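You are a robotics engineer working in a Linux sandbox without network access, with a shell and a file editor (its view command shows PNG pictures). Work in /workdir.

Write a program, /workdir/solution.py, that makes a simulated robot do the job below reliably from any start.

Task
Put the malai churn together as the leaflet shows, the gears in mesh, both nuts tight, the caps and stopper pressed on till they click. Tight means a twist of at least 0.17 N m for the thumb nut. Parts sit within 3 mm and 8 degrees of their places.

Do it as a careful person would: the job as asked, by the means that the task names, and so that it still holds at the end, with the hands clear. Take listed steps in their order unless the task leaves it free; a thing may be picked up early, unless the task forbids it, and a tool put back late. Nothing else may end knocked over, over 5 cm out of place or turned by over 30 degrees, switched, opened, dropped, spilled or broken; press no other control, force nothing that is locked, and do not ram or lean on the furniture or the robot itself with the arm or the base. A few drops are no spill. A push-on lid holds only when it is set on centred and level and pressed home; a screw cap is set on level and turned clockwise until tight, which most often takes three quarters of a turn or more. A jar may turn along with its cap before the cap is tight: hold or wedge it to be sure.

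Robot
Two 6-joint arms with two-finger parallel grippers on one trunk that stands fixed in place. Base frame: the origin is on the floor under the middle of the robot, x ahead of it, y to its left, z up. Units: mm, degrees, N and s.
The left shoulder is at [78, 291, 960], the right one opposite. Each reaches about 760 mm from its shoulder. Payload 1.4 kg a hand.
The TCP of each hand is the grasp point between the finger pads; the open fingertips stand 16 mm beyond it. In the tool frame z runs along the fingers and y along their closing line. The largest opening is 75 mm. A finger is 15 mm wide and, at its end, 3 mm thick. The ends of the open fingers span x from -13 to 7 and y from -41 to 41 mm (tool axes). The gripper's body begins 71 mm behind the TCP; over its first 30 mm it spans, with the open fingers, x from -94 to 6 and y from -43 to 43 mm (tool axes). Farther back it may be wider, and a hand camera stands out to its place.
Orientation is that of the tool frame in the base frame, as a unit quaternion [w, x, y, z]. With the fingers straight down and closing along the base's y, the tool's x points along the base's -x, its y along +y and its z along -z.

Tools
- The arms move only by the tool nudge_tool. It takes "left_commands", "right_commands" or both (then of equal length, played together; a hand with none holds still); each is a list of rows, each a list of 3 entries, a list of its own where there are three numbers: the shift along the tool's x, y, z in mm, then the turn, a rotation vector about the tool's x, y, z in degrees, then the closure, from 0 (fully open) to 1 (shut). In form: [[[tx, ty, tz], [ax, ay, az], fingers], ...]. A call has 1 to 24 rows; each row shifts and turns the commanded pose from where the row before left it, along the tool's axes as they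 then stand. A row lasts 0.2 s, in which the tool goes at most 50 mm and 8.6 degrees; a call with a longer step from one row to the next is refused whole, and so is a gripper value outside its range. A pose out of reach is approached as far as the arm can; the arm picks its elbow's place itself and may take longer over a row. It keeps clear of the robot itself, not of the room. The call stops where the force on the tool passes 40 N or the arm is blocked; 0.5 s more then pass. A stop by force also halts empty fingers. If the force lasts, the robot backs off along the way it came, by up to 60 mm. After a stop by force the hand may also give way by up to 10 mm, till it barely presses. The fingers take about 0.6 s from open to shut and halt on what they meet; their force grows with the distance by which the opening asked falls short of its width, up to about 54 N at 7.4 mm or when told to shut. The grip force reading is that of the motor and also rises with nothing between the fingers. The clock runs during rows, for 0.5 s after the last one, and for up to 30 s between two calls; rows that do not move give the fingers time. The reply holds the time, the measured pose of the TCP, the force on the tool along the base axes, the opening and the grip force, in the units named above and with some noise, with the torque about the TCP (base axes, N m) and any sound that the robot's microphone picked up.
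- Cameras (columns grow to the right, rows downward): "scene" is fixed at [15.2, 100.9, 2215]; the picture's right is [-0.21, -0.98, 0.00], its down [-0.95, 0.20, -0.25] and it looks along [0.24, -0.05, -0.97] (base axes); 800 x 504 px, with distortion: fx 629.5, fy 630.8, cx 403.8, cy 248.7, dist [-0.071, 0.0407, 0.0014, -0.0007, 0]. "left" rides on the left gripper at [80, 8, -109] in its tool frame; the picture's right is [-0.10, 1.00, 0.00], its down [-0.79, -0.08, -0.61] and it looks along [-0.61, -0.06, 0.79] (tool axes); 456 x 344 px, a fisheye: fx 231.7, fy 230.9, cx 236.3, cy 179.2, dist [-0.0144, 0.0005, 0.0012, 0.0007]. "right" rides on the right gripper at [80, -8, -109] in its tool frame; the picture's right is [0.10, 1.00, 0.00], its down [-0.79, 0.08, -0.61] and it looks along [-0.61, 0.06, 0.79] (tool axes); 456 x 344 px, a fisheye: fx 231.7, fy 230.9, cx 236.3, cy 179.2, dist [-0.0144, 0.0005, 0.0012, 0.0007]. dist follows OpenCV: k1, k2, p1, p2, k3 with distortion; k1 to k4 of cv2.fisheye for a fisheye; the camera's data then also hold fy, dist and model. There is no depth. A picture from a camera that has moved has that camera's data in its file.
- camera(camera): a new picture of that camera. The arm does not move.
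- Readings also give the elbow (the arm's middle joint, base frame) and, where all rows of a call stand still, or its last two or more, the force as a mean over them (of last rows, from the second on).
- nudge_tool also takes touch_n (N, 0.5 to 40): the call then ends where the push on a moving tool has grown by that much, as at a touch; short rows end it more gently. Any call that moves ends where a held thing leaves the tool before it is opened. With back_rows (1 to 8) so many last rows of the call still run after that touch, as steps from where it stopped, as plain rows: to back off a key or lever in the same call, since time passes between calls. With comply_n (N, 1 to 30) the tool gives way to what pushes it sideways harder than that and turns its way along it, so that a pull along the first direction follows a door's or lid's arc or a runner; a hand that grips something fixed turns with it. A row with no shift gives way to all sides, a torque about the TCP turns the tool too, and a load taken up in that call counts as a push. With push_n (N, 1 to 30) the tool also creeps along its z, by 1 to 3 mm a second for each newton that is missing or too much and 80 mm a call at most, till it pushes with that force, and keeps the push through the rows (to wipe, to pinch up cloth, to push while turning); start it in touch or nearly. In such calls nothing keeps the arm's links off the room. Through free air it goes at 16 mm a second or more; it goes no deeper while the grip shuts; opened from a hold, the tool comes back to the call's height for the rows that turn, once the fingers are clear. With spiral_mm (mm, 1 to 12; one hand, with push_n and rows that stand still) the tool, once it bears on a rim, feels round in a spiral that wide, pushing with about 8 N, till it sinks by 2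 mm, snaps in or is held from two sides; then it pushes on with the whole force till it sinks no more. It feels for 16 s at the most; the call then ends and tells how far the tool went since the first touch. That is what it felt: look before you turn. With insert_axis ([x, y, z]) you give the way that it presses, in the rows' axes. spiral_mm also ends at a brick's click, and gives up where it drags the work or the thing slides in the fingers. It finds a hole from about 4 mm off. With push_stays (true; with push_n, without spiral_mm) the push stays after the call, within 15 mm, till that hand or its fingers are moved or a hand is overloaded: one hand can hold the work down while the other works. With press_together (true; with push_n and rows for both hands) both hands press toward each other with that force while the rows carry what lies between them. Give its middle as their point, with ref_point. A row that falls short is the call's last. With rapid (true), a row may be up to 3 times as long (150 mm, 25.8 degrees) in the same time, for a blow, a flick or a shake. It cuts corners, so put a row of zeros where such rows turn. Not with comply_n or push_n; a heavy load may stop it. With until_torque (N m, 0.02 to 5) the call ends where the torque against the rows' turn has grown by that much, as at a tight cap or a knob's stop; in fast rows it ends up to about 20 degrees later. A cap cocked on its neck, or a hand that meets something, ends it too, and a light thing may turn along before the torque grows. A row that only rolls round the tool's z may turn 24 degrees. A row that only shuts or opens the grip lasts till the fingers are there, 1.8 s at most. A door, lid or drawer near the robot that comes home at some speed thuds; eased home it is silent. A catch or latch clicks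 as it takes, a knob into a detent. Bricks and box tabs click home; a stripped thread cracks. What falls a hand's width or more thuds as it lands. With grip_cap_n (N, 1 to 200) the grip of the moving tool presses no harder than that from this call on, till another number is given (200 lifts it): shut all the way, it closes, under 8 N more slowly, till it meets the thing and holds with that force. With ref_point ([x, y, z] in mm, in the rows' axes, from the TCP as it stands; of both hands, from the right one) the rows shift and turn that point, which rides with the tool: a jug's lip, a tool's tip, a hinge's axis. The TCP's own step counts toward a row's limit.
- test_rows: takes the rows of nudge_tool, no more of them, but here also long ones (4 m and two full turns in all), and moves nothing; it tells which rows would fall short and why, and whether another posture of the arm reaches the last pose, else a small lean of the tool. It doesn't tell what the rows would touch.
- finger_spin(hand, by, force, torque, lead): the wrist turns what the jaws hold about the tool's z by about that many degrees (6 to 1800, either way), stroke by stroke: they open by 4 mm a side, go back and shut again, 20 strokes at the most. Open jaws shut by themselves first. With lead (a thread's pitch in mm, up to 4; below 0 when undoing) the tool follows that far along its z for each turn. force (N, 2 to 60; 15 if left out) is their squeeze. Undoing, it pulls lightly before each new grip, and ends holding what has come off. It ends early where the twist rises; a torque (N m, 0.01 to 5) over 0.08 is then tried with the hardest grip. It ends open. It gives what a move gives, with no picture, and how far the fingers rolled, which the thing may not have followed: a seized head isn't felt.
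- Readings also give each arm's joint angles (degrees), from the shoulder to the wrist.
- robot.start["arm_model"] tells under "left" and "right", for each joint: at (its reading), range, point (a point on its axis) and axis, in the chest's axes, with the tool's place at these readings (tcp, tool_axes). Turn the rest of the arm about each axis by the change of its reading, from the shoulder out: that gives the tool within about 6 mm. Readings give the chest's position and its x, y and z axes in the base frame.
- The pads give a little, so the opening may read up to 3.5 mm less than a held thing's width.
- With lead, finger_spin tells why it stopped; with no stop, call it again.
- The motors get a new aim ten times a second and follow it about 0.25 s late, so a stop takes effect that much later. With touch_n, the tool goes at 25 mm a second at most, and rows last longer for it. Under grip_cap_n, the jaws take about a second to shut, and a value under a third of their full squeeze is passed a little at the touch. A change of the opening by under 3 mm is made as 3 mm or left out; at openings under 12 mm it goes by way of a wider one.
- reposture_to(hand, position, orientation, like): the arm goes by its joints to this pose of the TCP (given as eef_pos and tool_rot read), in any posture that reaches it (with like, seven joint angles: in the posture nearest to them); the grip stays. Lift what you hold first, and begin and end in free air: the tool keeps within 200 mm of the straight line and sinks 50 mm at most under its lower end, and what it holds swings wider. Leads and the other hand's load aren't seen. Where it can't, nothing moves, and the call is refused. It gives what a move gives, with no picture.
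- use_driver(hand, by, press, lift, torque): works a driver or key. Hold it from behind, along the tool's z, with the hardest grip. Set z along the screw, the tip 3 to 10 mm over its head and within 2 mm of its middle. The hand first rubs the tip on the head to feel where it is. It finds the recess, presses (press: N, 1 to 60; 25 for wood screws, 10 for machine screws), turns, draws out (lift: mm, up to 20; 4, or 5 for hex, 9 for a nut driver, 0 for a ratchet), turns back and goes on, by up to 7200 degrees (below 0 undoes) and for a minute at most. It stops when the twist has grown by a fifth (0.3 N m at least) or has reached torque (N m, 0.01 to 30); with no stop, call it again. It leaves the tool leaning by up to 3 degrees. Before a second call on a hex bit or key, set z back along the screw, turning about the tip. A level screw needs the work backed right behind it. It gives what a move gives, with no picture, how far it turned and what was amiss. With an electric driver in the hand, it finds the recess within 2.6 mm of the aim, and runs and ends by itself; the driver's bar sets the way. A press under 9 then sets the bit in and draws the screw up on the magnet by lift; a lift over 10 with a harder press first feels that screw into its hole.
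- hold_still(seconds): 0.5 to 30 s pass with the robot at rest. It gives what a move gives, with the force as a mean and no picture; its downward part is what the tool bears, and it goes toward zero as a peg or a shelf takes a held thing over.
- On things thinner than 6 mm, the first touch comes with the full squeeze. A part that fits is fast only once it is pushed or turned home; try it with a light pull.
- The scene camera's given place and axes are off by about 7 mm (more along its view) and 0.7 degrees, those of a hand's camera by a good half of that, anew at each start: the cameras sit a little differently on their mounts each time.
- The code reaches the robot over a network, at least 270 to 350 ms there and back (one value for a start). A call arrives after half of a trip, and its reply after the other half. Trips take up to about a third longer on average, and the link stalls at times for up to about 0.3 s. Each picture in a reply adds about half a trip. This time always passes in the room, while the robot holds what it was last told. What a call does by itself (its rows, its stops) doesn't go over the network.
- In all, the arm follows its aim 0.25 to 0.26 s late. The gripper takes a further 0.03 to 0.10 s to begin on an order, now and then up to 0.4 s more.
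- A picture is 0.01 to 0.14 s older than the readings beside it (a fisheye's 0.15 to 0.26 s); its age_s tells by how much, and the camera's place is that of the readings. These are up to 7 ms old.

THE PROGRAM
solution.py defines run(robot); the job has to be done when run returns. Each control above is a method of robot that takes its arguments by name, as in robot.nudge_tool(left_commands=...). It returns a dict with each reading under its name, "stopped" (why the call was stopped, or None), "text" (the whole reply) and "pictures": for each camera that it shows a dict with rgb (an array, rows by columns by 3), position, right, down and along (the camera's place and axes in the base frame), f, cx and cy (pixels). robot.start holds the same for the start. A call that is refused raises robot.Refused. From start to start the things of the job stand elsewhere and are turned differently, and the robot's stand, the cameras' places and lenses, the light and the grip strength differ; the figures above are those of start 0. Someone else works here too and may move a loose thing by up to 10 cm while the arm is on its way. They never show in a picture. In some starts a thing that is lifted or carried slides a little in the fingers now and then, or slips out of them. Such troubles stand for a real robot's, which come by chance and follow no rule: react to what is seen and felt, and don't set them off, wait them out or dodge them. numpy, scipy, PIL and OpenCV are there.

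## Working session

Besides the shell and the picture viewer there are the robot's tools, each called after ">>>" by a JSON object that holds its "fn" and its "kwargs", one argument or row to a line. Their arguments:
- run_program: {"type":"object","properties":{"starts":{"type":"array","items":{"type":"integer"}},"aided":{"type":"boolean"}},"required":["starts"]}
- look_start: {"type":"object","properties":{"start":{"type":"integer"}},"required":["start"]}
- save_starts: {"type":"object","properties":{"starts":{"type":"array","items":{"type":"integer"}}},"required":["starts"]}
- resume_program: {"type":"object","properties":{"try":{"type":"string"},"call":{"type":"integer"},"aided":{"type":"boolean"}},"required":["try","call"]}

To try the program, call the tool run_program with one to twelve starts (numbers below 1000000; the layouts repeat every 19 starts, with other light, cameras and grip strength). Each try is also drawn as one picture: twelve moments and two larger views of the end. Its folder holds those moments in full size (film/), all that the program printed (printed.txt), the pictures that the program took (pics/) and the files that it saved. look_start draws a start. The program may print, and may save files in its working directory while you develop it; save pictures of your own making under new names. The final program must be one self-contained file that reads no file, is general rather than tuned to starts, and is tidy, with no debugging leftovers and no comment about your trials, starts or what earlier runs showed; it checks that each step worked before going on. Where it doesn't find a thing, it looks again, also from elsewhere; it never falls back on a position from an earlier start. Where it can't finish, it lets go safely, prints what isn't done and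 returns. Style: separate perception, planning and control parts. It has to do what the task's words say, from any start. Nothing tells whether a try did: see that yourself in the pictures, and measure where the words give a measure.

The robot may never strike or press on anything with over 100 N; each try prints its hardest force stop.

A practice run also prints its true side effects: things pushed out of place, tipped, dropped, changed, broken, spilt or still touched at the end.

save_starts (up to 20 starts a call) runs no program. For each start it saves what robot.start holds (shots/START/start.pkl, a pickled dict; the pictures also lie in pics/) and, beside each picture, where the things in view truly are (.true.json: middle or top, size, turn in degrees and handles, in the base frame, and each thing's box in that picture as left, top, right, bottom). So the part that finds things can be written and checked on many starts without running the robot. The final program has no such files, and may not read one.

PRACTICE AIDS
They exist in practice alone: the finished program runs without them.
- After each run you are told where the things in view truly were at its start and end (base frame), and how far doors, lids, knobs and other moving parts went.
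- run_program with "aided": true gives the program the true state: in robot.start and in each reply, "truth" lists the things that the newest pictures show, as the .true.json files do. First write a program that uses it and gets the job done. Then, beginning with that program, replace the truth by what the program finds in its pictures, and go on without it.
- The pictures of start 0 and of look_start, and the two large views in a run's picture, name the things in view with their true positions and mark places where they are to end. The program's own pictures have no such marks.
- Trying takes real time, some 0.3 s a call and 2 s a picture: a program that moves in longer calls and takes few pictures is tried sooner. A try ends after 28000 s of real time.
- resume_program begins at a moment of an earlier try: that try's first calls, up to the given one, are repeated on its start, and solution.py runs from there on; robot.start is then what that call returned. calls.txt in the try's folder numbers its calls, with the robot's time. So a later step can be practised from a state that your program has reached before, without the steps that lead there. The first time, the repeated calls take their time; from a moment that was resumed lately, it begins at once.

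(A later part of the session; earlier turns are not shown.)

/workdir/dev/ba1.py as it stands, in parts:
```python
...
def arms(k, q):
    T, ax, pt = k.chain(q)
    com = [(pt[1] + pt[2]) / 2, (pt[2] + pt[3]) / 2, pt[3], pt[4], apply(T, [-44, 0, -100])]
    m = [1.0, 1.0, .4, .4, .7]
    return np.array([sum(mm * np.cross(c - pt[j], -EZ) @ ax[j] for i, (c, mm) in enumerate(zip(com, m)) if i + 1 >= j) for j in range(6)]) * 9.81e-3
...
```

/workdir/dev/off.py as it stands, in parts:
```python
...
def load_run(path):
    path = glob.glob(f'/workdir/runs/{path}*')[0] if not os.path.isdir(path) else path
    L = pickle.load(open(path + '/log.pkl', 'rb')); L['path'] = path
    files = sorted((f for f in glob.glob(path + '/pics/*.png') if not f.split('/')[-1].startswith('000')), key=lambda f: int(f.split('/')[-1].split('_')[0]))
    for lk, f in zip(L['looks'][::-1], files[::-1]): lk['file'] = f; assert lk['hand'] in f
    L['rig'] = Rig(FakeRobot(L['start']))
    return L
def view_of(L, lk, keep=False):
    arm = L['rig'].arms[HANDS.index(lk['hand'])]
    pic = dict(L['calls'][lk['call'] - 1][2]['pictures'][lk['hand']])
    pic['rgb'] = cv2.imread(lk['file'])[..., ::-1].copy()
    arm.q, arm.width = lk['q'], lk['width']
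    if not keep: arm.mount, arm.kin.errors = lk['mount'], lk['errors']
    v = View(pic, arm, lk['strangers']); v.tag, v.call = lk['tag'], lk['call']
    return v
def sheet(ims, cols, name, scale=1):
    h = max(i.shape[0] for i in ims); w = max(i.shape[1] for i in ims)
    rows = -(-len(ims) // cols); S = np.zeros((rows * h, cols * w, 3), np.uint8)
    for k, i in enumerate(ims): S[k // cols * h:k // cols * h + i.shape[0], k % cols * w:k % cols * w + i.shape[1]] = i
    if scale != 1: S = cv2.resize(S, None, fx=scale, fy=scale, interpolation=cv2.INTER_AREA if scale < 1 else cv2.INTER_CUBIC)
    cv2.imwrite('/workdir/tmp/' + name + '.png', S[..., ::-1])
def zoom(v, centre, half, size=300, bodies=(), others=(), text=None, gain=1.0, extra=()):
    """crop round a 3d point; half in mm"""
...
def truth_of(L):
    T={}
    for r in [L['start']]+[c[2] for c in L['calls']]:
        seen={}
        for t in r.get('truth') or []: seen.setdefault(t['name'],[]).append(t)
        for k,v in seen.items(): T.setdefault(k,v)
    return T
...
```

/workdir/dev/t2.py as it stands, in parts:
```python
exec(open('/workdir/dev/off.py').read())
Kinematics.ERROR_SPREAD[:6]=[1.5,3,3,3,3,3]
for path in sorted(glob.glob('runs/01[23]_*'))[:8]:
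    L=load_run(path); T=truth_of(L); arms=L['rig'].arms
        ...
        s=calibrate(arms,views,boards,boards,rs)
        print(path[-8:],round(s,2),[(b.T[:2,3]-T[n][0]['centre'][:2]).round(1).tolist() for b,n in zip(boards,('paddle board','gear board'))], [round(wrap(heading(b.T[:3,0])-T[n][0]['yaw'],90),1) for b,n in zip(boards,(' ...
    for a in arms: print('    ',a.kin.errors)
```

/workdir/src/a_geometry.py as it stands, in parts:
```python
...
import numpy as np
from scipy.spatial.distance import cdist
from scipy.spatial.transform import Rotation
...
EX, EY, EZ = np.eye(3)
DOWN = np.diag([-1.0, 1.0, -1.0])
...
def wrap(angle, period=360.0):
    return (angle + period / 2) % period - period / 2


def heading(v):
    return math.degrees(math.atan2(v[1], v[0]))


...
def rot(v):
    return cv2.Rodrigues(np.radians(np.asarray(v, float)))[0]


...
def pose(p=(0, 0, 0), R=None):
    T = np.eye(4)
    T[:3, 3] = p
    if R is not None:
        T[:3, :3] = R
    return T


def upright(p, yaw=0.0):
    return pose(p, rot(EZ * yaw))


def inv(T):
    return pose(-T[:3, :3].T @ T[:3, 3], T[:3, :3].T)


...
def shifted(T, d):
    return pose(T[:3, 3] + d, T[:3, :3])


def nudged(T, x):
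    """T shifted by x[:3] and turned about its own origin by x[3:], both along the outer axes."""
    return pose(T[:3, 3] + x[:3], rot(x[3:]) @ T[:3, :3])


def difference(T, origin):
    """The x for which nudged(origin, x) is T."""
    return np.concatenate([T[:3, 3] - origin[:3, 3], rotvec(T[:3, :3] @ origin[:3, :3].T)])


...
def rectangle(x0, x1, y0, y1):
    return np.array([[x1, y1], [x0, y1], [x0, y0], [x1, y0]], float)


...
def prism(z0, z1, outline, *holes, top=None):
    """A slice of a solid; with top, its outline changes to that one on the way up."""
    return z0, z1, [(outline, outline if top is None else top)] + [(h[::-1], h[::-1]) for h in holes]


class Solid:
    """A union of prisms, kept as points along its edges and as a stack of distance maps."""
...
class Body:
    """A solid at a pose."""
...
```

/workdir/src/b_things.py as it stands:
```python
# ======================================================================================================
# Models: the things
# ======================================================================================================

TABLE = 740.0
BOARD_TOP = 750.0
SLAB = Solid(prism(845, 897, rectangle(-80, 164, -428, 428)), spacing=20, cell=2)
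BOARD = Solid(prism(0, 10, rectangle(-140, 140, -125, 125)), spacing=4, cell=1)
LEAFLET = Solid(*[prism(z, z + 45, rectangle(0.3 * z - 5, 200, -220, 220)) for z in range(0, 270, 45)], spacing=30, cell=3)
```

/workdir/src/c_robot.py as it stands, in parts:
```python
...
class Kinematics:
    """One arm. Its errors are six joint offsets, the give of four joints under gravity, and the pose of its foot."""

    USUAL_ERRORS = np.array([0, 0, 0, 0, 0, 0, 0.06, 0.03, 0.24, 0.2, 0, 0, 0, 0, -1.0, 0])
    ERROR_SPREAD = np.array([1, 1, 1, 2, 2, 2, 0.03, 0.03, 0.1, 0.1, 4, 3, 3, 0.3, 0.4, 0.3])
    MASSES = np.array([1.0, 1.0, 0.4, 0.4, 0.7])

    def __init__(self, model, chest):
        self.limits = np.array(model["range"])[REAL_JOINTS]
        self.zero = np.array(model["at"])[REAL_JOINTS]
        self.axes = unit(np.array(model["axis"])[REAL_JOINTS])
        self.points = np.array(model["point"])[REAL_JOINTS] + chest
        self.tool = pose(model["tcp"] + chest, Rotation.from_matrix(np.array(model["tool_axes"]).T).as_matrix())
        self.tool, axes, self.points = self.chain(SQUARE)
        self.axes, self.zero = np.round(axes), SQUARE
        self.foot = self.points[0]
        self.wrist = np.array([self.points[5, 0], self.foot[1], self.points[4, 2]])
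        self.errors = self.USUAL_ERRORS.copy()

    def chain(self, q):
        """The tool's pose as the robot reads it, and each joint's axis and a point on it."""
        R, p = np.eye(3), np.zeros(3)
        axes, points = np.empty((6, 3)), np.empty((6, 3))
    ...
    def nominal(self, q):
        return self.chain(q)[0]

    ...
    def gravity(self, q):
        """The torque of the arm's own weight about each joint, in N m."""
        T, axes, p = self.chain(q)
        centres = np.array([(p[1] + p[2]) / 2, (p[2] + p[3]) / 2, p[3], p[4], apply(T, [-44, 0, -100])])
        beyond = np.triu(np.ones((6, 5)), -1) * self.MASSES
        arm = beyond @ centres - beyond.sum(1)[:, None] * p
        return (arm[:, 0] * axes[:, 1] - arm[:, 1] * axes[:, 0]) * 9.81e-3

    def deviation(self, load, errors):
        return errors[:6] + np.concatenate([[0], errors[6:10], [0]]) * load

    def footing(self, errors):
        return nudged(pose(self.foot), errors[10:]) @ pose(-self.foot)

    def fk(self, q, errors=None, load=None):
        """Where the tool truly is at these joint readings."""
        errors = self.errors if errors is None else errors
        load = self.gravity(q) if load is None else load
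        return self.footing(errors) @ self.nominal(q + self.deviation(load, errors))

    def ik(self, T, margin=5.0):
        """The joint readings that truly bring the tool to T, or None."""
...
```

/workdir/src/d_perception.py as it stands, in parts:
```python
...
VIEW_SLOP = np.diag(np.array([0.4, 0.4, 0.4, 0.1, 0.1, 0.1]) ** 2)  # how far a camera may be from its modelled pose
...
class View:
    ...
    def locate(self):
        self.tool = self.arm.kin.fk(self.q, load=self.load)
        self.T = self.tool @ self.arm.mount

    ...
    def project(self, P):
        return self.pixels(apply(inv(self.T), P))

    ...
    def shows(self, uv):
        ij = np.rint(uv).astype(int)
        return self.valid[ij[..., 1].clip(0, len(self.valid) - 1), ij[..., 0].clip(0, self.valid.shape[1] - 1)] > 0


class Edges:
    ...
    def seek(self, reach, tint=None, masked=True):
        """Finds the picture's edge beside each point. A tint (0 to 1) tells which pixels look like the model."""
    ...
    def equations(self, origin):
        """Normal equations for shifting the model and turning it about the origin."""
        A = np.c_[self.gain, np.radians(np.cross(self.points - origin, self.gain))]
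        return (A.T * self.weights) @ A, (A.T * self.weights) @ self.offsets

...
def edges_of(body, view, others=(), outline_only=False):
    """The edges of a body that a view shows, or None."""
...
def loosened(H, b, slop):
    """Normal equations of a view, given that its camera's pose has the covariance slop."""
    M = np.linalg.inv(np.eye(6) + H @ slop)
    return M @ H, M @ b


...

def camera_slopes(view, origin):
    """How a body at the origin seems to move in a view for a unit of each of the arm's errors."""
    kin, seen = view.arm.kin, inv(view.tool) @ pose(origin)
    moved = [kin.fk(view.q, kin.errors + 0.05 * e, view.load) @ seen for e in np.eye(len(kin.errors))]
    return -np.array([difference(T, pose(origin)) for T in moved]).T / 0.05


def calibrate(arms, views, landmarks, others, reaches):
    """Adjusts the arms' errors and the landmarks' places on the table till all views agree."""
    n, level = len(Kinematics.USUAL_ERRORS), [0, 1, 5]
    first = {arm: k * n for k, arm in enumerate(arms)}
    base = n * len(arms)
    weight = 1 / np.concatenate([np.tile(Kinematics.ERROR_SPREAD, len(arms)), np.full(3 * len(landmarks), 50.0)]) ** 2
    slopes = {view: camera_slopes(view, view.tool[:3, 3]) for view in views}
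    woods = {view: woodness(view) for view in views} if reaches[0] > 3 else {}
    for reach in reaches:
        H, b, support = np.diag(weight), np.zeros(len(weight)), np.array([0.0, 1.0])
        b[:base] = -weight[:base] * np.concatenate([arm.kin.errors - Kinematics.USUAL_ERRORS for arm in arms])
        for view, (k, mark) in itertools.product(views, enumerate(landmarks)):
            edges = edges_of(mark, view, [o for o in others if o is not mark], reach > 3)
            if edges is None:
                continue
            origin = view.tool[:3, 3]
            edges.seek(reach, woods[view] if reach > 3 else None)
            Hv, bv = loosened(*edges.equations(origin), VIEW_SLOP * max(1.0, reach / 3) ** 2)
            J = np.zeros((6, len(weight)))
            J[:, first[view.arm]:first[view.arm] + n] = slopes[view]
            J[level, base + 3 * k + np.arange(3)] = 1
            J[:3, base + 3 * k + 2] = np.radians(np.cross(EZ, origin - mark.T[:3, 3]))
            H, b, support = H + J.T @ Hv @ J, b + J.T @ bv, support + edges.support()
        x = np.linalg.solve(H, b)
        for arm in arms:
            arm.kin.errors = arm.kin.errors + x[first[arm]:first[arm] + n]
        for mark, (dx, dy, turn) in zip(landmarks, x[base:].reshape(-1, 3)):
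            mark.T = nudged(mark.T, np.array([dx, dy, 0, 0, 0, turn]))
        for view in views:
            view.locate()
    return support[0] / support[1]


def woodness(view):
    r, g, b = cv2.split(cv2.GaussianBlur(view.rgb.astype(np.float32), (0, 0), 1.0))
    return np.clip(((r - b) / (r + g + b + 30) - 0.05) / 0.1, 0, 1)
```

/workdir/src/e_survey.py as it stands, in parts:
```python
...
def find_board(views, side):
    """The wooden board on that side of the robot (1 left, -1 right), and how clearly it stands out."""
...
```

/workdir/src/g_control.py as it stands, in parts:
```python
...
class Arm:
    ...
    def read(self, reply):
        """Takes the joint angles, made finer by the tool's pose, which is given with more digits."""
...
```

```bash
cd /workdir && cat > dev/t3.py <<'EOF'
exec(open('/workdir/dev/off.py').read())
K=Kinematics
K.USUAL_ERRORS=np.r_[K.USUAL_ERRORS,np.zeros(9)]
S0=np.r_[1.5,3,3,3,3,3,.05,.1,.2,.2,20,20,20,.3,.4,.3,np.ones(9)*15]
def fk(self,q,errors=None,load=None):
    e=self.errors if errors is None else errors; load=self.gravity(q) if load is None else load
    T,ax,p=self.chain(q+self.deviation(load,e))
    R4=np.c_[np.cross(ax[3],ax[4]),ax[3],ax[4]]; 
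    T=shifted(T,R4@e[16:19]+T[:3,:3]@e[19:22]+np.c_[np.cross(ax[0],ax[1]),ax[1],ax[0]]@e[22:25])
    return nudged(pose(self.foot), e[10:16]) @ pose(-self.foot)@T
K.fk=fk
def cal(arms,views,boards,rs,fix):
    src=open('/workdir/src/d_perception.py').read(); src=src[src.index('def calibrate'):src.index('def woodness')]
    if fix: src=src.replace("np.full(3 * len(landmarks), 50.0)","np.tile([1e-3,1e-3,1.],len(landmarks))")
    g=dict(globals()); exec(src,g); return g['calibrate'](arms,views,boards,boards,rs)
for path in ['runs/012_start1','runs/013_start2','runs/013_start10','runs/013_start5']:
  for name,keep in (('foot',[]),('l4',[16,17,18]),('tool',[19,20,21]),('all',range(16,25))):
    S=S0.copy(); S[[i for i in range(16,25) if i not in keep]]=1e-3; K.ERROR_SPREAD=S
    L=load_run(path); T=truth_of(L); arms=L['rig'].arms
    for lk in L['looks']: lk['errors']=K.USUAL_ERRORS.copy()
    al=[view_of(L,lk) for lk in L['looks'] if lk['tag']!='mount']; vs=[v for v in al if v.tag=='survey']
    boards=[Body(n,BOARD,upright(T[n][0]['centre'][:2]+[740],T[n][0]['yaw']+90)) for n in ('paddle board','gear board')]
    cal(arms,vs,boards,(25,18,12,8,5,3,3,2,2),1)
    for v in al: v.locate()
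    s=cal(arms,al,boards,(8,5,3,3,2,2,2),1)
    print(path[-8:],name,round(s,3))
    if name in('foot','all'):
        for a in arms: print('    ',a.kin.errors)
EOF
python3 dev/t3.py
```

```text
2_start1 foot 0.559
     [ -0.1    0.22  -0.05  -3.49  -0.11   3.26   0.07  -0.08   0.65   0.74 -18.25   1.8   -0.05   0.13  -1.32   0.01  -0.     0.    -0.     0.    -0.    -0.    -0.     0.    -0.  ]
     [ 0.4  -0.47  0.76 -0.6   1.49 -2.56  0.11 -0.23  0.47  0.9  -5.04  2.73 -0.92  0.1  -0.82  0.02  0.    0.    0.    0.   -0.   -0.    0.    0.   -0.  ]
2_start1 l4 0.558
2_start1 tool 0.567
2_start1 all 0.569
     [  0.04   0.54  -0.28  -3.6   -0.1    3.43   0.04  -0.04   0.21   0.06 -16.91   1.9   -1.44   0.22  -1.13   0.     0.81   0.39  -3.6   -0.39  -0.14  -5.93   1.98   0.39   0.62]
     [ 0.45  0.29  0.24 -0.82  1.51 -2.53  0.05 -0.18  0.31  0.27 -4.19  1.46 -0.2   0.08 -0.67  0.02 -0.86  0.66  2.27  0.21 -0.48 -3.05 -0.09  0.66 -0.08]
3_start2 foot 0.526
     [-0.03 -0.73  0.29  4.2   0.14 -1.09  0.04 -0.06  0.67  0.81 15.72 -1.55 -3.71  0.18 -0.37  0.   -0.   -0.   -0.    0.    0.   -0.    0.   -0.    0.  ]
     [-0.65 -0.34  0.32  0.22 -2.3   0.32  0.09 -0.21  0.68  0.59 -3.55 -3.51 -2.84 -0.16 -0.94 -0.03  0.    0.    0.    0.   -0.   -0.    0.    0.   -0.  ]
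3_start2 l4 0.543
3_start2 tool 0.54
3_start2 all 0.554
     [ 0.09 -0.59  0.25  4.23  0.15 -1.01  0.03 -0.05  0.14 -0.07 16.59 -1.22 -4.35  0.14 -0.22 -0.   -0.62  0.14 -4.65  0.58  0.29 -4.74  4.54  0.14  2.52]
     [-0.67  0.58 -0.4   0.15 -2.24  0.25  0.04 -0.15  0.31  0.06 -2.72 -4.81 -2.25 -0.16 -0.85 -0.03  0.01  1.11  2.65  0.08 -0.32 -3.4  -0.4   1.11 -1.25]
_start10 foot 0.543
     [-1.74  0.07  0.36 -1.04 -5.66 -2.16  0.05 -0.11  0.55  0.9  -5.89  3.46  0.46  0.52 -0.99  0.08 -0.   -0.   -0.    0.    0.   -0.   -0.   -0.   -0.  ]
     [ 0.11 -0.18  0.93  3.17  1.71  4.41  0.08 -0.14  0.79  0.73 14.25  0.79 -2.16 -0.08 -1.    0.    0.    0.    0.    0.   -0.   -0.    0.    0.   -0.  ]
_start10 l4 0.545
_start10 tool 0.558
_start10 all 0.564
     [-1.66  0.27  0.45 -1.23 -5.62 -2.09  0.03 -0.1   0.27  0.19 -5.76  4.39  0.08  0.51 -0.92  0.07  1.22 -0.61 -3.98  0.44  0.36 -3.88  4.29 -0.61 -0.08]
     [ 0.17 -0.05  0.95  3.01  1.76  4.44  0.05 -0.12  0.51  0.23 15.43  0.05 -1.77 -0.12 -0.81  0.01  0.3   0.57  4.07  0.16 -0.41 -2.38 -3.18  0.57 -1.12]
3_start5 foot 0.542
     [ 0.53 -0.5   0.76  3.8   1.05  4.35  0.08 -0.12  0.61  0.85 15.52  2.63 -3.35  0.14 -0.89 -0.02 -0.   -0.   -0.    0.    0.   -0.    0.   -0.    0.  ]
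     [-0.39  0.17  0.43  0.24 -2.24  0.28  0.09 -0.23  0.56  0.84 -3.05 -4.67 -1.26  0.02 -1.1  -0.02  0.   -0.    0.    0.    0.   -0.    0.   -0.   -0.  ]
3_start5 l4 0.548
3_start5 tool 0.541
3_start5 all 0.548
     [ 0.54 -0.52  0.92  3.59  1.04  4.36  0.06 -0.11  0.31  0.08 17.01  3.45 -2.53  0.23 -0.63 -0.02  0.54 -0.52 -4.62  0.24  0.07 -4.09  3.45 -0.52  1.58]
     [-0.39  0.52  0.12  0.12 -2.23  0.27  0.06 -0.18  0.37  0.33 -2.18 -4.53 -0.63 -0.02 -0.92 -0.02 -0.52  0.14  2.78  0.3   0.16 -2.53 -1.65  0.14 -0.33]
```

```bash
cd /workdir && python3 - <<'EOF'
s=open('dev/t3.py').read(); s=s[:s.index("for path in [")]
exec(s)
E={};M=[]
for name,keep in (('tool',[19,20,21]),('all',range(16,25))):
  E[name]=[];sc=[]
  for path in sorted(glob.glob('runs/01[23]_*')):
    S=S0.copy(); S[[i for i in range(16,25) if i not in keep]]=1e-3; K.ERROR_SPREAD=S
    L=load_run(path); T=truth_of(L); arms=L['rig'].arms; given=[a.mount for a in arms]
    for lk in L['looks']: lk['errors']=K.USUAL_ERRORS.copy()
    al=[view_of(L,lk) for lk in L['looks'] if lk['tag']!='mount']; vs=[v for v in al if v.tag=='survey']
    boards=[Body(n,BOARD,upright(T[n][0]['centre'][:2]+[740],T[n][0]['yaw']+90)) for n in ('paddle board','gear board')]
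    cal(arms,vs,boards,(25,18,12,8,5,3,3,2,2),1)
    for v in al: v.locate()
    sc.append(cal(arms,al,boards,(8,5,3,3,2,2,2),1))
    E[name].append([a.kin.errors for a in arms])
    if name=='tool': M.append([np.r_[difference(a.mount,g),a.mount[:3,3]] for a,g in zip(arms,given)])
  e=np.array(E[name]); print(name,np.mean(sc))
  for k in (0,1): print(' mean',e[:,k].mean(0)); print(' std ',e[:,k].std(0))
M=np.array(M); print(M.mean(0)); print(M.std(0))
pickle.dump(E,open('tmp/E.pkl','wb'))
e=np.array(E['tool'])
for k in (0,1):
    x=e[:,k]; F=np.c_[x[:,3:6],np.ones(len(x))]
    for i in (0,1,2,10,11,12,13,14):
        c=np.linalg.lstsq(F,x[:,i],rcond=None)[0]; print(k,i,c,(x[:,i]-F@c).std().round(2))
EOF
```

```text
tool 0.5621929782960742
 mean [-0.21  0.04  0.09  0.54 -0.58 -0.5   0.05 -0.08  0.29  0.08  0.35 -0.2  -3.85  0.18 -0.89  0.01 -0.    0.   -0.    0.68  0.07 -3.61  0.    0.    0.  ]
 std  [0.61 0.54 0.35 2.29 2.16 2.72 0.02 0.03 0.06 0.16 9.92 2.94 2.21 0.17 0.37 0.03 0.   0.   0.   0.41 0.24 1.05 0.   0.   0.  ]
 mean [ 0.18  0.14  0.24  0.32  0.52 -0.05  0.07 -0.17  0.35  0.09 -1.69 -0.32 -3.14 -0.02 -1.01  0.01  0.    0.    0.    0.5  -0.15 -2.39  0.    0.   -0.  ]
 std  [0.53 0.47 0.38 2.2  1.95 2.06 0.02 0.03 0.1  0.16 9.95 2.98 2.73 0.15 0.18 0.02 0.   0.   0.   0.4  0.26 1.09 0.   0.   0.  ]
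all 0.5681273228091479
 mean [-0.15  0.03  0.24  0.33 -0.58 -0.45  0.05 -0.07  0.3   0.1   0.46 -0.1  -1.32  0.18 -0.88  0.01  1.09  0.17 -3.68  0.34  0.07 -4.31  3.48  0.17  0.74]
 std  [0.62 0.66 0.38 2.29 2.14 2.73 0.02 0.03 0.12 0.14 9.83 3.29 1.79 0.14 0.38 0.03 1.66 0.49 0.86 0.38 0.22 0.84 1.23 0.49 1.05]
 mean [ 0.16  0.46  0.05  0.22  0.55 -0.08  0.06 -0.14  0.29  0.16 -1.29 -1.11 -1.65  0.   -0.99  0.01  0.54  0.56  1.97  0.36 -0.2  -2.41 -1.02  0.56 -0.92]
 std  [0.54 0.35 0.42 2.16 1.95 2.05 0.02 0.03 0.09 0.16 9.99 3.11 1.67 0.14 0.2  0.02 1.16 0.3  1.07 0.45 0.27 1.18 1.36 0.3  1.  ]
[[  -0.69   -0.03    2.05   -0.18    0.07   -0.     79.26    7.9  -108.23]
 [   0.25    0.79   -0.32   -0.11    0.04   -0.03   80.32   -7.07 -109.68]]
[[3.21 2.56 3.59 0.19 0.14 0.16 3.31 2.52 3.52]
 [3.03 2.74 4.76 0.25 0.18 0.2  2.95 2.77 4.66]]
0 0 [ 0.05  0.26  0.01 -0.07] 0.12
0 1 [-0.06 -0.06 -0.06  0.01] 0.46
0 2 [ 0.05 -0.08  0.08  0.06] 0.23
0 10 [ 4.32 -0.19  0.09 -2.05] 1.15
0 11 [ 0.22 -1.1   0.65 -0.64] 1.02
0 12 [-0.62 -0.16 -0.35 -3.79] 1.14
0 13 [ 0.01 -0.07  0.    0.14] 0.09
0 14 [ 0.05  0.05 -0.03 -0.91] 0.32
1 0 [ 0.01  0.25 -0.02  0.04] 0.16
1 1 [-0.17  0.08  0.09  0.16] 0.3
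1 2 [0.06 0.04 0.07 0.2 ] 0.29
1 10 [ 4.19  0.44  0.58 -3.23] 1.31
1 11 [ 0.19  1.11 -0.6  -0.99] 1.24
1 12 [-1.15  0.48  0.61 -2.99] 1.24
1 13 [ 0.01  0.04 -0.03 -0.04] 0.11
1 14 [ 0.05 -0.04 -0.01 -1.01] 0.15
```

```bash
cd /workdir && python3 - <<'EOF'
s=open('dev/t3.py').read(); s=s[:s.index("for path in [")]
exec(s)
E=np.array(pickle.load(open('tmp/E.pkl','rb'))['tool'])
L=load_run('012_start0')
for k,arm in enumerate(L['rig'].arms):
    s=1-2*k
    for x,y,z,yaw,lean in [(300,300,980,0,0),(400,300,800,0,0),(400,100,800,-30,0),(300,300,800,0,0),(500,300,800,0,0),(400,300,900,0,0),(400,300,800,60,0),(400,300,800,0,25),(400,450,800,0,0)]:
        arm.kin.errors=K.USUAL_ERRORS.copy()
        q=arm.kin.ik(pose([x,s*y,z],rot(EZ*s*yaw)@rot(-EY*lean)@DOWN),0)
        if q is None: continue
        d=np.array([difference(arm.kin.fk(q,e),arm.kin.nominal(q))[:3] for e in E[:,k]])
        print(k,(x,y,z,yaw,lean),q.round(0),d.mean(0),d.std(0))
EOF
```

```text
Traceback (most recent call last):
  File "<stdin>", line 9, in <module>
  File "/workdir/src/c_robot.py", line 105, in ik
    M = inv(self.footing(self.errors)) @ T @ inv(self.tool)
            ~~~~~~~~~~~~^^^^^^^^^^^^^
  File "/workdir/src/c_robot.py", line 95, in footing
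    return nudged(pose(self.foot), errors[10:]) @ pose(-self.foot)
           ~~~~~~^^^^^^^^^^^^^^^^^^^^^^^^^^^^^^
  File "/workdir/src/a_geometry.py", line 81, in nudged
    return pose(T[:3, 3] + x[:3], rot(x[3:]) @ T[:3, :3])
                                  ~~~^^^^^^^
  File "/workdir/src/a_geometry.py", line 40, in rot
    return cv2.Rodrigues(np.radians(np.asarray(v, float)))[0]
           ~~~~~~~~~~~~~^^^^^^^^^^^^^^^^^^^^^^^^^^^^^^^^^^
cv2.error: OpenCV(4.12.0) /io/opencv/modules/calib3d/src/calibration_base.cpp:131: error: (-2:Unspecified error) in function 'void cv::Rodrigues(cv::InputArray, cv::OutputArray, cv::OutputArray)'
> Input matrix must be 1x3 or 3x1 for a rotation vector, or 3x3 for a rotation matrix:
>     '((srcSz == Size(3, 1) || srcSz == Size(1, 3)) && srccn == 1) || (srcSz == Size(1, 1) && srccn == 3) || (srcSz == Size(3, 3) && srccn == 1)'
> where
>     'srcSz' is [1 x 12]
```

```bash
cd /workdir && sed -i 's/nudged(pose(self.foot), errors\[10:\])/nudged(pose(self.foot), errors[10:16])/' src/c_robot.py && python3 - <<'EOF'
s=open('dev/t3.py').read(); s=s[:s.index("for path in [")]
exec(s)
E=np.array(pickle.load(open('tmp/E.pkl','rb'))['tool'])
L=load_run('012_start0')
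for k,arm in enumerate(L['rig'].arms):
    s=1-2*k
    for x,y,z,yaw,lean in [(300,300,980,0,0),(400,300,800,0,0),(400,100,800,-30,0),(300,300,800,0,0),(500,300,800,0,0),(400,300,900,0,0),(400,300,800,60,0),(400,300,800,0,25),(400,450,800,0,0)]:
        arm.kin.errors=K.USUAL_ERRORS.copy()
        q=arm.kin.ik(pose([x,s*y,z],rot(EZ*s*yaw)@rot(-EY*lean)@DOWN),0)
        if q is None: continue
        d=np.array([difference(arm.kin.fk(q,e),arm.kin.nominal(q))[:3] for e in E[:,k]])
        print(k,(x,y,z,yaw,lean),q.round(0),d.mean(0),d.std(0))
EOF
```

```text
0 (300, 300, 980, 0, 0) [ -0.   3. 102.  75.  90.  -0.] [-2.04 -0.67  4.17] [0.63 1.49 0.53]
0 (400, 300, 800, 0, 0) [ -0.  36. 101.  44.  90.  -0.] [-0.43  0.27  3.77] [0.71 0.74 0.66]
0 (400, 100, 800, -30, 0) [30. 46. 82. 52. 89.  0.] [-0.07  1.87  2.36] [2.02 4.88 0.99]
0 (300, 300, 800, 0, 0) [ -0.  18. 129.  33.  90.  -0.] [-0.19 -0.11  3.38] [0.84 1.19 0.54]
0 (500, 300, 800, 0, 0) [-0. 57. 62. 61. 90. -0.] [-0.89  0.64  3.78] [0.66 1.46 0.95]
0 (400, 300, 900, 0, 0) [-0. 27. 90. 63. 90. -0.] [-1.18 -0.04  4.21] [0.59 0.72 0.6 ]
0 (400, 300, 800, 60, 0) [ -6.  32. 107.  41.  90.  54.] [-0.3  -0.68  4.15] [1.69 1.31 1.63]
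0 (400, 300, 800, 0, 25) [ -0.  18. 131.   7.  90.  -0.] [-2.18  0.27  2.9 ] [0.67 0.74 3.9 ]
0 (400, 450, 800, 0, 0) [-21.  41.  92.  48.  90. -21.] [-0.34 -0.4   3.65] [1.31 3.64 0.86]
1 (300, 300, 980, 0, 0) [ -0.   3. 102.  75.  90.   0.] [-1.93 -1.25  4.12] [0.51 1.42 0.35]
1 (400, 300, 800, 0, 0) [ -0.  36. 101.  44.  90.   0.] [-0.65 -0.99  2.75] [0.63 0.7  0.58]
1 (400, 100, 800, -30, 0) [30. 46. 82. 52. 89.  0.] [-0.46 -1.42  1.55] [2.4  4.08 0.94]
1 (300, 300, 800, 0, 0) [ -0.  18. 129.  33.  90.   0.] [-0.45 -1.31  2.67] [0.77 1.18 0.5 ]
1 (500, 300, 800, 0, 0) [-0. 57. 62. 61. 90.  0.] [-1.25 -0.66  2.31] [0.67 1.21 0.71]
1 (400, 300, 900, 0, 0) [-0. 27. 90. 63. 90.  0.] [-1.09 -0.95  3.54] [0.46 0.65 0.43]
1 (400, 300, 800, 60, 0) [ -6.  32. 107.  41.  90.  54.] [-0.72 -0.43  2.57] [1.33 1.43 1.33]
1 (400, 300, 800, 0, 25) [ -0.  18. 131.   7.  90.   0.] [-1.81 -0.99  2.92] [0.71 0.7  3.76]
1 (400, 450, 800, 0, 0) [-21.  41.  92.  48.  90. -21.] [-0.75 -0.61  2.35] [0.94 4.25 0.84]
```

```bash
cd /workdir && python3 - <<'EOF'
p='src/c_robot.py'; s=open(p).read()
a=s.index('    """One arm. Its errors'); b=s.index('    MASSES')
s=s[:a]+'''    """One arm. Its errors: six joint offsets, four joints' give under gravity, its foot's pose, its hand's length."""

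    USUAL_ERRORS = np.array([0, 0.1, 0.15, 0, 0, 0, 0.06, -0.12, 0.32, 0.1, -2.5, -0.5, -3.4, 0, -0.95, 0, -3.0])
    ERROR_SPREAD = np.array([0.7, 0.6, 0.5, 2.6, 2.4, 2.6, 0.02, 0.04, 0.08, 0.1, 14, 5, 4, 0.2, 0.3, 0.1, 1.0])
    ZEROED_AT = np.array([0.0, 30.0, 95.0, 54.0, 90.0, 0.0])  # in this posture the TCP is read almost truly
'''+s[b:]
s=s.replace('''        self.errors = self.USUAL_ERRORS.copy()

''','''        self.errors = self.USUAL_ERRORS.copy()
        slopes = self.slopes(self.ZEROED_AT, np.eye(4))[:3]
        self.weight = np.diag(self.ERROR_SPREAD ** -2.0) + slopes.T @ slopes / 1.2 ** 2

''',1)
s=s.replace('''        return self.footing(errors) @ self.nominal(q + self.deviation(load, errors))
''','''        return self.footing(errors) @ self.nominal(q + self.deviation(load, errors)) @ pose(EZ * errors[16])

    def slopes(self, q, frame):
        """How a frame on the tool moves for a unit of each of the errors."""
        load = self.gravity(q)
        at = self.fk(q, load=load) @ frame
        moved = [self.fk(q, self.errors + 0.05 * e, load) @ frame for e in np.eye(len(self.errors))]
        return np.array([difference(T, at) for T in moved]).T / 0.05
''')
s=s.replace("M = inv(self.footing(self.errors)) @ T @ inv(self.tool)","M = inv(self.footing(self.errors)) @ T @ inv(self.tool @ pose(EZ * self.errors[16]))")
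open(p,'w').write(s)
p='src/d_perception.py'; s=open(p).read()
a=s.index('def camera_slopes'); b=s.index('def woodness')
s=s[:a]+'''def calibrate(arms, views, landmarks, others, reaches):
    """Adjusts the arms' errors and the landmarks' places on the table till all views agree."""
    n, level = len(Kinematics.USUAL_ERRORS), [0, 1, 5]
    first = {arm: k * n for k, arm in enumerate(arms)}
    base = n * len(arms)
    weight = block_diag(*[arm.kin.weight for arm in arms], np.eye(3 * len(landmarks)) / 50 ** 2)
    slopes = {view: -view.arm.kin.slopes(view.q, np.eye(4)) for view in views}
    woods = {view: woodness(view) for view in views} if reaches[0] > 3 else {}
    for reach in reaches:
        H, support = weight.copy(), np.array([0.0, 1.0])
        b = -weight[:, :base] @ np.concatenate([arm.kin.errors - Kinematics.USUAL_ERRORS for arm in arms])
        for view, (k, mark) in itertools.product(views, enumerate(landmarks)):
            edges = edges_of(mark, view, [o for o in others if o is not mark], reach > 3)
            if edges is None:
                continue
            origin = view.tool[:3, 3]
            edges.seek(reach, woods[view] if reach > 3 else None)
            Hv, bv = loosened(*edges.equations(origin), VIEW_SLOP * max(1.0, reach / 3) ** 2)
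            J = np.zeros((6, len(weight)))
            J[:, first[view.arm]:first[view.arm] + n] = slopes[view]
            J[level, base + 3 * k + np.arange(3)] = 1
            J[:3, base + 3 * k + 2] = np.radians(np.cross(EZ, origin - mark.T[:3, 3]))
            H, b, support = H + J.T @ Hv @ J, b + J.T @ bv, support + edges.support()
        x = np.linalg.solve(H, b)
        for arm in arms:
            arm.kin.errors = arm.kin.errors + x[first[arm]:first[arm] + n]
        for mark, (dx, dy, turn) in zip(landmarks, x[base:].reshape(-1, 3)):
            mark.T = nudged(mark.T, np.array([dx, dy, 0, 0, 0, turn]))
        for view in views:
            view.locate()
    return support[0] / support[1]


'''+s[b:]
open(p,'w').write(s)
p='src/a_geometry.py'; s=open(p).read()
s=s.replace("from scipy.spatial.distance","from scipy.linalg import block_diag\nfrom scipy.spatial.distance")
open(p,'w').write(s)
p='dev/off.py'; s=open(p).read()
s=s.replace("    if not keep: arm.mount, arm.kin.errors = lk['mount'], lk['errors']","    arm.mount = lk['mount']\n    if not keep and len(lk['errors']) == 17: arm.kin.errors = lk['errors']")
open(p,'w').write(s)
EOF
cat > dev/t2.py <<'EOF'
exec(open('/workdir/dev/off.py').read())
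for path in sorted(glob.glob('runs/01[23]_*')):
    L=load_run(path); T=truth_of(L); arms=L['rig'].arms
    al=[view_of(L,lk) for lk in L['looks'] if lk['tag']!='mount']; vs=[v for v in al if v.tag=='survey']
    boards=[find_board([v for v in vs if v.arm is arm],side)[0] for arm,side in zip(arms,(1,-1))]
    old=None
    for views,rs in ((vs,(25,18,12,8,5,3,3,2,2)),(al,(5,3,3,2,2,2))):
        for v in al: v.locate()
        old=[v.tool for v in al]
        s=calibrate(arms,views,boards,boards,rs)
        print(path[-8:],round(s,2),[(b.T[:2,3]-T[n][0]['centre'][:2]).round(1).tolist() for b,n in zip(boards,('paddle board','gear board'))], [round(wrap(heading(b.T[:3,0])-T[n][0]['yaw'],90),1) for b,n in zip(boards,('paddle board','gear board'))],end=' ')
    d=np.array([difference(v.tool,o) for v,o in zip(al,old) if v.tag!='survey']); print('change',np.sqrt((d**2).mean(0)))
    pickle.dump(dict(errors=[a.kin.errors for a in arms],boards=[b.T for b in boards]),open(path+'/cal.pkl','wb'))
EOF
python3 dev/t2.py
```

```text
2_start0 0.7 [[0.6, 2.6], [1.3, -1.7]] [-0.4, 0.0] 2_start0 0.58 [[0.1, 2.3], [0.2, -1.4]] [-0.5, -0.0] change [0.78 0.68 1.69 0.04 0.05 0.02]
2_start1 0.74 [[0.8, 1.9], [0.4, -2.5]] [0.1, 0.0] 2_start1 0.61 [[0.6, 1.9], [-0.0, -2.1]] [0.1, 0.0] change [0.43 0.24 1.31 0.1  0.11 0.04]
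2_start3 0.63 [[1.7, 2.5], [1.2, -1.5]] [0.4, -0.0] 2_start3 0.54 [[0.6, 2.2], [0.4, -1.0]] [0.6, -0.0] change [0.63 0.72 1.74 0.07 0.07 0.06]
2_start4 0.76 [[0.4, 1.7], [-0.1, -1.8]] [0.4, -0.1] 2_start4 0.67 [[0.7, 1.7], [-0.0, -1.7]] [0.4, -0.2] change [0.54 0.38 1.24 0.08 0.06 0.04]
_start10 0.72 [[-0.0, 1.4], [-1.1, -2.4]] [-0.1, 0.0] _start10 0.58 [[0.0, 1.1], [-0.2, -2.5]] [0.0, 0.1] change [0.44 0.29 1.14 0.07 0.12 0.06]
_start11 0.68 [[1.0, 3.2], [0.0, -0.8]] [-0.6, 0.2] _start11 0.59 [[0.4, 3.0], [0.5, -0.6]] [-0.4, 0.2] change [0.44 0.55 1.54 0.09 0.04 0.06]
3_start2 0.71 [[0.2, 2.8], [0.4, -1.9]] [0.0, 0.1] 3_start2 0.58 [[0.1, 2.2], [-0.2, -1.6]] [-0.1, -0.0] change [0.44 0.43 1.79 0.1  0.11 0.06]
3_start5 0.72 [[-0.3, 2.7], [0.8, -2.8]] [0.3, 0.3] 3_start5 0.59 [[0.2, 2.9], [0.5, -2.2]] [0.2, 0.2] change [0.4  0.43 1.58 0.04 0.11 0.07]
3_start6 0.75 [[0.5, 1.8], [0.0, -2.2]] [0.2, -0.1] 3_start6 0.61 [[0.6, 1.6], [0.1, -1.7]] [0.2, -0.0] change [0.38 0.33 1.48 0.07 0.06 0.05]
3_start7 0.73 [[-0.1, 0.4], [-0.8, -3.7]] [-0.1, -0.1] 3_start7 0.62 [[-0.1, 0.5], [-0.4, -2.8]] [-0.0, -0.1] change [0.63 0.71 1.55 0.1  0.07 0.06]
3_start8 0.72 [[-0.8, 2.0], [1.1, -2.2]] [0.5, -0.4] 3_start8 0.61 [[-1.2, 1.6], [0.0, -2.1]] [0.4, -0.5] change [0.93 0.5  1.62 0.05 0.06 0.08]
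3_start9 0.73 [[2.0, 1.6], [0.7, -3.0]] [0.3, -0.0] 3_start9 0.62 [[1.5, 1.7], [0.5, -2.6]] [0.3, -0.0] change [0.37 0.2  1.73 0.13 0.06 0.02]
```

```bash
cd /workdir && cat > dev/t2.py <<'EOF'
exec(open('/workdir/dev/off.py').read())
data=[]
for path in sorted(glob.glob('runs/01[23]_*'))[:5]:
    L=load_run(path); al=[view_of(L,lk) for lk in L['looks'] if lk['tag']!='mount']; data.append((L,al,pickle.load(open(path+'/cal.pkl','rb'))))
for d,top in ((0,10),(-.4,10),(-.8,10),(.4,10),(-.4,9.3),(0,9.3),(0,8.5)):
    S=Solid(prism(0,top,rectangle(-140-d,140+d,-125-d,125+d)),spacing=4,cell=1); R=[]
    for L,al,c in data:
        T=truth_of(L); arms=L['rig'].arms; vs=[v for v in al if v.tag=='survey']
        for a,e in zip(arms,c['errors']): a.kin.errors=e.copy()
        boards=[Body('b',S,t) for t in c['boards']]; r=[]
        for views,rs in ((vs,(3,3,2,2)),(al,(3,3,2,2))):
            for v in al: v.locate()
            old=[v.tool for v in al]
            r.append(calibrate(arms,views,boards,boards,rs))
            r.append(boards[0].T[1,3]-T['paddle board'][0]['centre'][1]-boards[1].T[1,3]+T['gear board'][0]['centre'][1])
        r.append(np.mean([v.tool[2,3]-o[2,3] for v,o in zip(al,old) if v.tag!='survey'])); R.append(r+list(arms[0].kin.errors[[6,7,8,9,12,14,16]]))
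    print(d,top,np.mean(R,0).round(3))
EOF
python3 dev/t2.py
```

```text
0 10 [ 0.71  4.    0.59  3.63 -1.36  0.04 -0.13  0.32  0.12 -2.17 -0.88 -3.32]
-0.4 10 [ 0.72  2.36  0.6   2.08 -1.04  0.05 -0.11  0.33  0.11 -2.17 -0.9  -2.98]
-0.8 10 [ 0.72  0.71  0.6   0.53 -0.73  0.06 -0.09  0.33  0.09 -2.2  -0.93 -2.72]
0.4 10 [ 0.7   5.67  0.58  5.2  -1.68  0.04 -0.15  0.31  0.14 -2.22 -0.87 -3.66]
-0.4 9.3 [ 0.72  1.96  0.6   1.61 -1.1   0.05 -0.11  0.33  0.1  -2.81 -0.9  -2.91]
0 9.3 [ 0.72  3.62  0.59  3.16 -1.41  0.05 -0.12  0.32  0.12 -2.82 -0.88 -3.26]
0 8.5 [ 0.72  3.19  0.59  2.57 -1.48  0.05 -0.12  0.33  0.12 -3.61 -0.88 -3.15]
```

```bash
cd /workdir && sed -i 's/BOARD = Solid(prism(0, 10, rectangle(-140, 140, -125, 125))/BOARD = Solid(prism(0, 9.8, rectangle(-139.1, 139.1, -124.1, 124.1))/' src/b_things.py && cat >> dev/off.py <<'EOF'
def dataset(pattern='01[2-4]_*', recal=False):
    out=[]
    for path in sorted(glob.glob('/workdir/runs/'+pattern)):
        L=load_run(path); arms=L['rig'].arms
        al=[view_of(L,lk) for lk in L['looks'] if lk['tag']!='mount']; vs=[v for v in al if v.tag=='survey']
        if recal or not os.path.exists(path+'/cal.pkl'):
            boards=[find_board([v for v in vs if v.arm is arm],side)[0] for arm,side in zip(arms,(1,-1))]
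            for views,rs in ((vs,(25,18,12,8,5,3,3,2,2)),(al,(5,3,3,2,2,2))):
                for v in al: v.locate()
                calibrate(arms,views,boards,boards,rs)
            pickle.dump(dict(errors=[a.kin.errors for a in arms],boards=[b.T for b in boards]),open(path+'/cal.pkl','wb'))
        c=pickle.load(open(path+'/cal.pkl','rb'))
        for a,e in zip(arms,c['errors']): a.kin.errors=e.copy()
        for v in al: v.locate()
        L['views']=al; L['boards']=[Body('board',BOARD,t) for t in c['boards']]; L['n']=int(path.split('start')[-1])
        L['parts']=[t for t in L['start']['truth'] if 'board' not in t['name'] and 'leaf' not in t['name']]
        out.append(L)
    return out
def near_views(L, c, dmax=215):
    c=np.array(c,float); vs=[v for v in L['views'] if np.linalg.norm(v.T[:3,3]-c)<dmax and v.shows(v.project(c+np.array([[0,0,0],[12,0,0],[-12,0,0],[0,12,0],[0,-12,0]]))).all()]
    return sorted(vs,key=lambda v:np.linalg.norm(v.T[:3,3]-c))
EOF
python3 - <<'EOF'
exec(open('/workdir/dev/off.py').read())
D=dataset(recal=True)
print(D[0]['parts'][2]); print(D[0]['parts'][7])
ims=[]
for name in ['paddle spacer','brass bush','small gear','thrust ring','axle cap','spindle cap','filler stopper','thumb nut']:
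    c=[(L,t) for L in D for t in L['parts'] if t['name']==name]
    c.sort(key=lambda a:(-abs(a[1]['centre'][2]-np.median([b[1]['centre'][2] for b in c]))%10>0.5, a[0]['n']))
    row=[]
    for L,t in c[:2]+c[::-1][:4]:
        for v in near_views(L,t['centre'])[:2 if len(row)>1 else 1]: row.append(zoom(v,np.array(t['centre']),19,160,text=f"{L['n']} z{t['centre'][2]:.0f}",gain=1.5 if name in('axle cap','thumb nut') else 1.1))
    ims+=(row+[row[0]*0]*10)[:10]
sheet(ims,10,'a')
EOF
```

```text
{'name': 'churn paddle', 'centre': [317.0, 383.0, 751.0], 'size': [90.0, 22.0, 18.0], 'yaw': -140.0, 'tilt': 90, 'foot_top_z': [731.0, 770.0]}
{'name': 'small gear', 'centre': [319.0, -231.0, 755.0], 'size': [27.0, 28.0, 18.0], 'yaw': 2.0, 'tilt': 39, 'foot_top_z': [740.0, 771.0]}
numpy/_core/fromnumeric.py:3860: RuntimeWarning: Mean of empty slice.
  return _methods._mean(a, axis=axis, dtype=dtype,
numpy/_core/_methods.py:144: RuntimeWarning: invalid value encountered in scalar divide
  ret = ret.dtype.type(ret / rcount)
```

View /workdir/tmp/a.png

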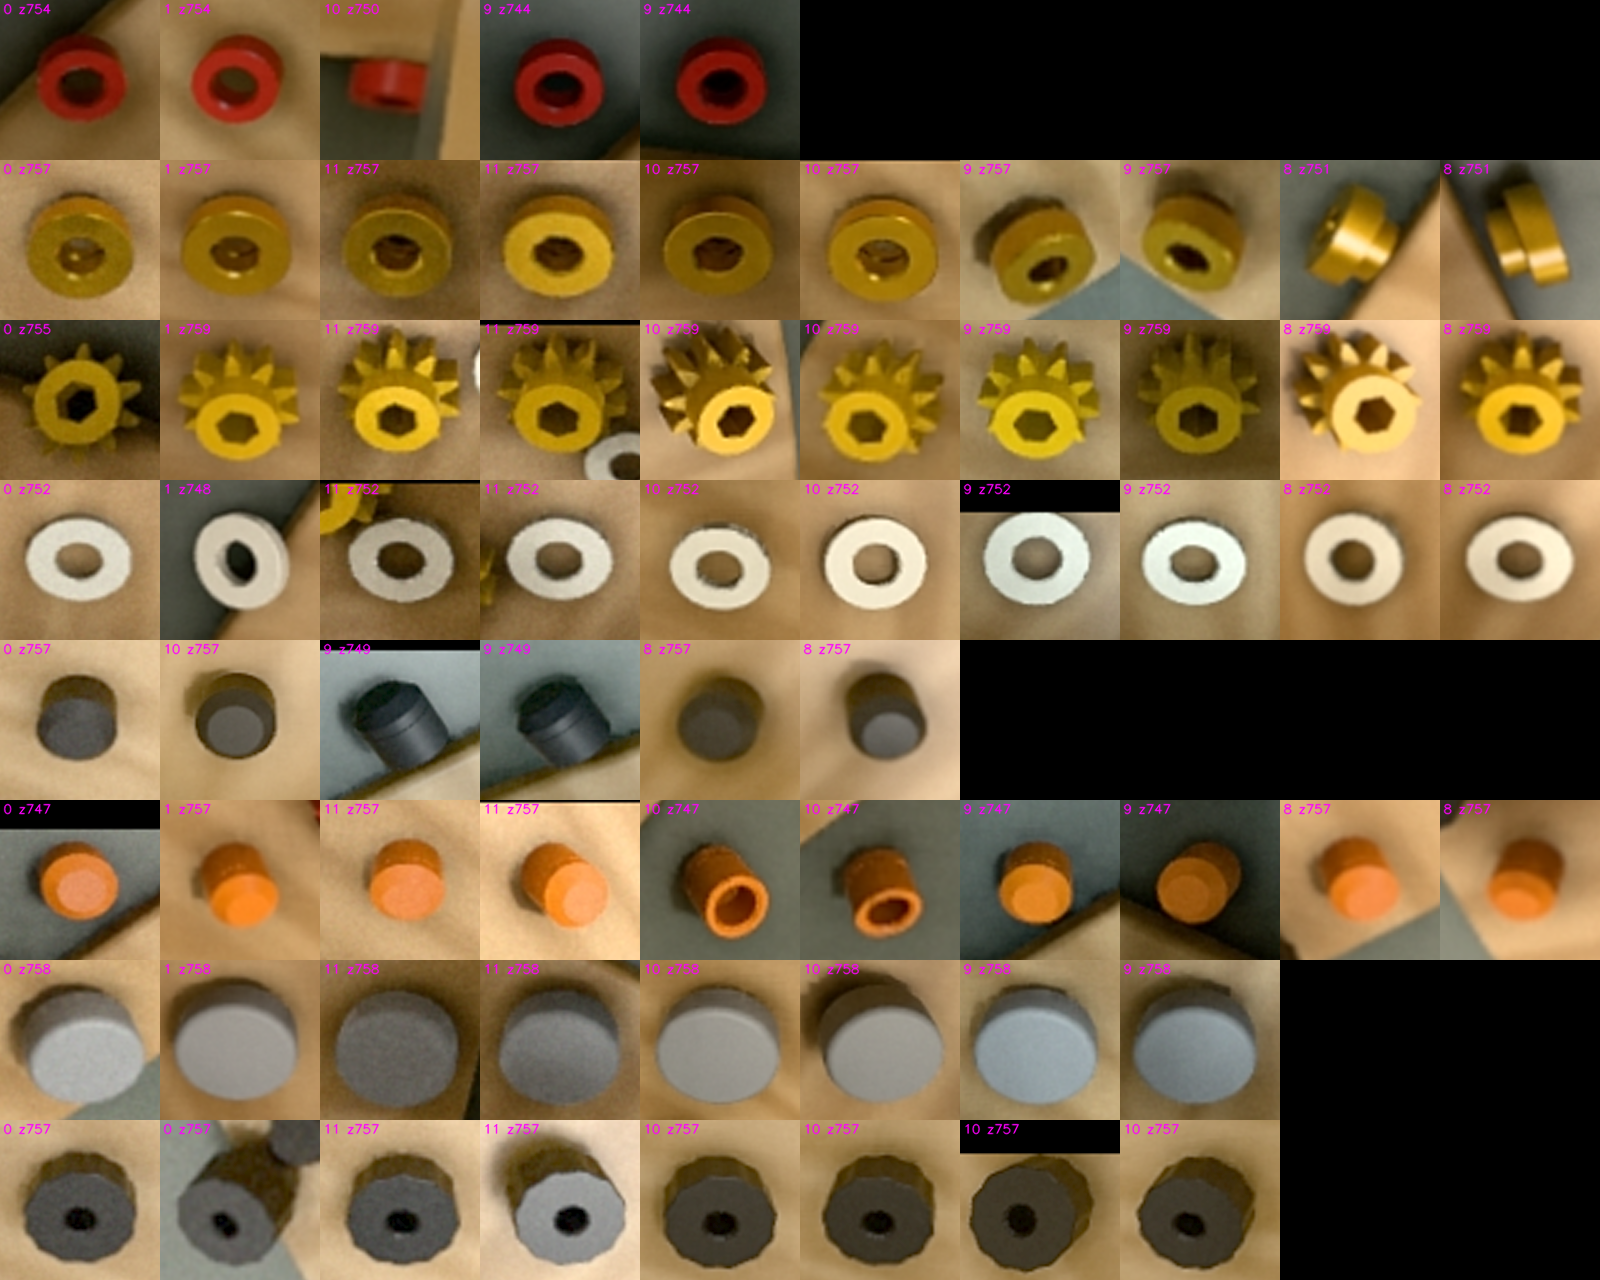

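```bash
cd /workdir && python3 - <<'EOF'
exec(open('/workdir/dev/off.py').read())
D={L['n']:L for L in dataset()}
def get(n,name,k=0): return [t for t in D[n]['parts'] if t['name']==name][k]
ims=[]
for n,name,k,half,cnt,g in [(1,'churn paddle',0,52,2,1.2),(0,'churn paddle',0,52,2,1.2),(7,'churn paddle',1,52,1,1.2),(4,'churn lid',0,95,3,1.2),(10,'churn lid',0,95,2,1.2),(1,'crank gear',0,42,3,1.1),(10,'crank gear',0,42,2,1.1),(4,'churn spindle',0,70,3,1.2),(4,'churn pot',0,95,2,1.2),(6,'filler stopper',0,19,2,1.3),(8,'filler stopper',0,19,1,1.3),(5,'thumb nut',1,19,2,1.8)]:
    t=get(n,name,k); vs=near_views(D[n],t['centre'],280)
    for v in vs[:cnt]: ims.append(zoom(v,np.array(t['centre']),half,310,text=f"{n} {name}",gain=g))
sheet(ims,5,'a')
EOF
```

```text
(no output)
```

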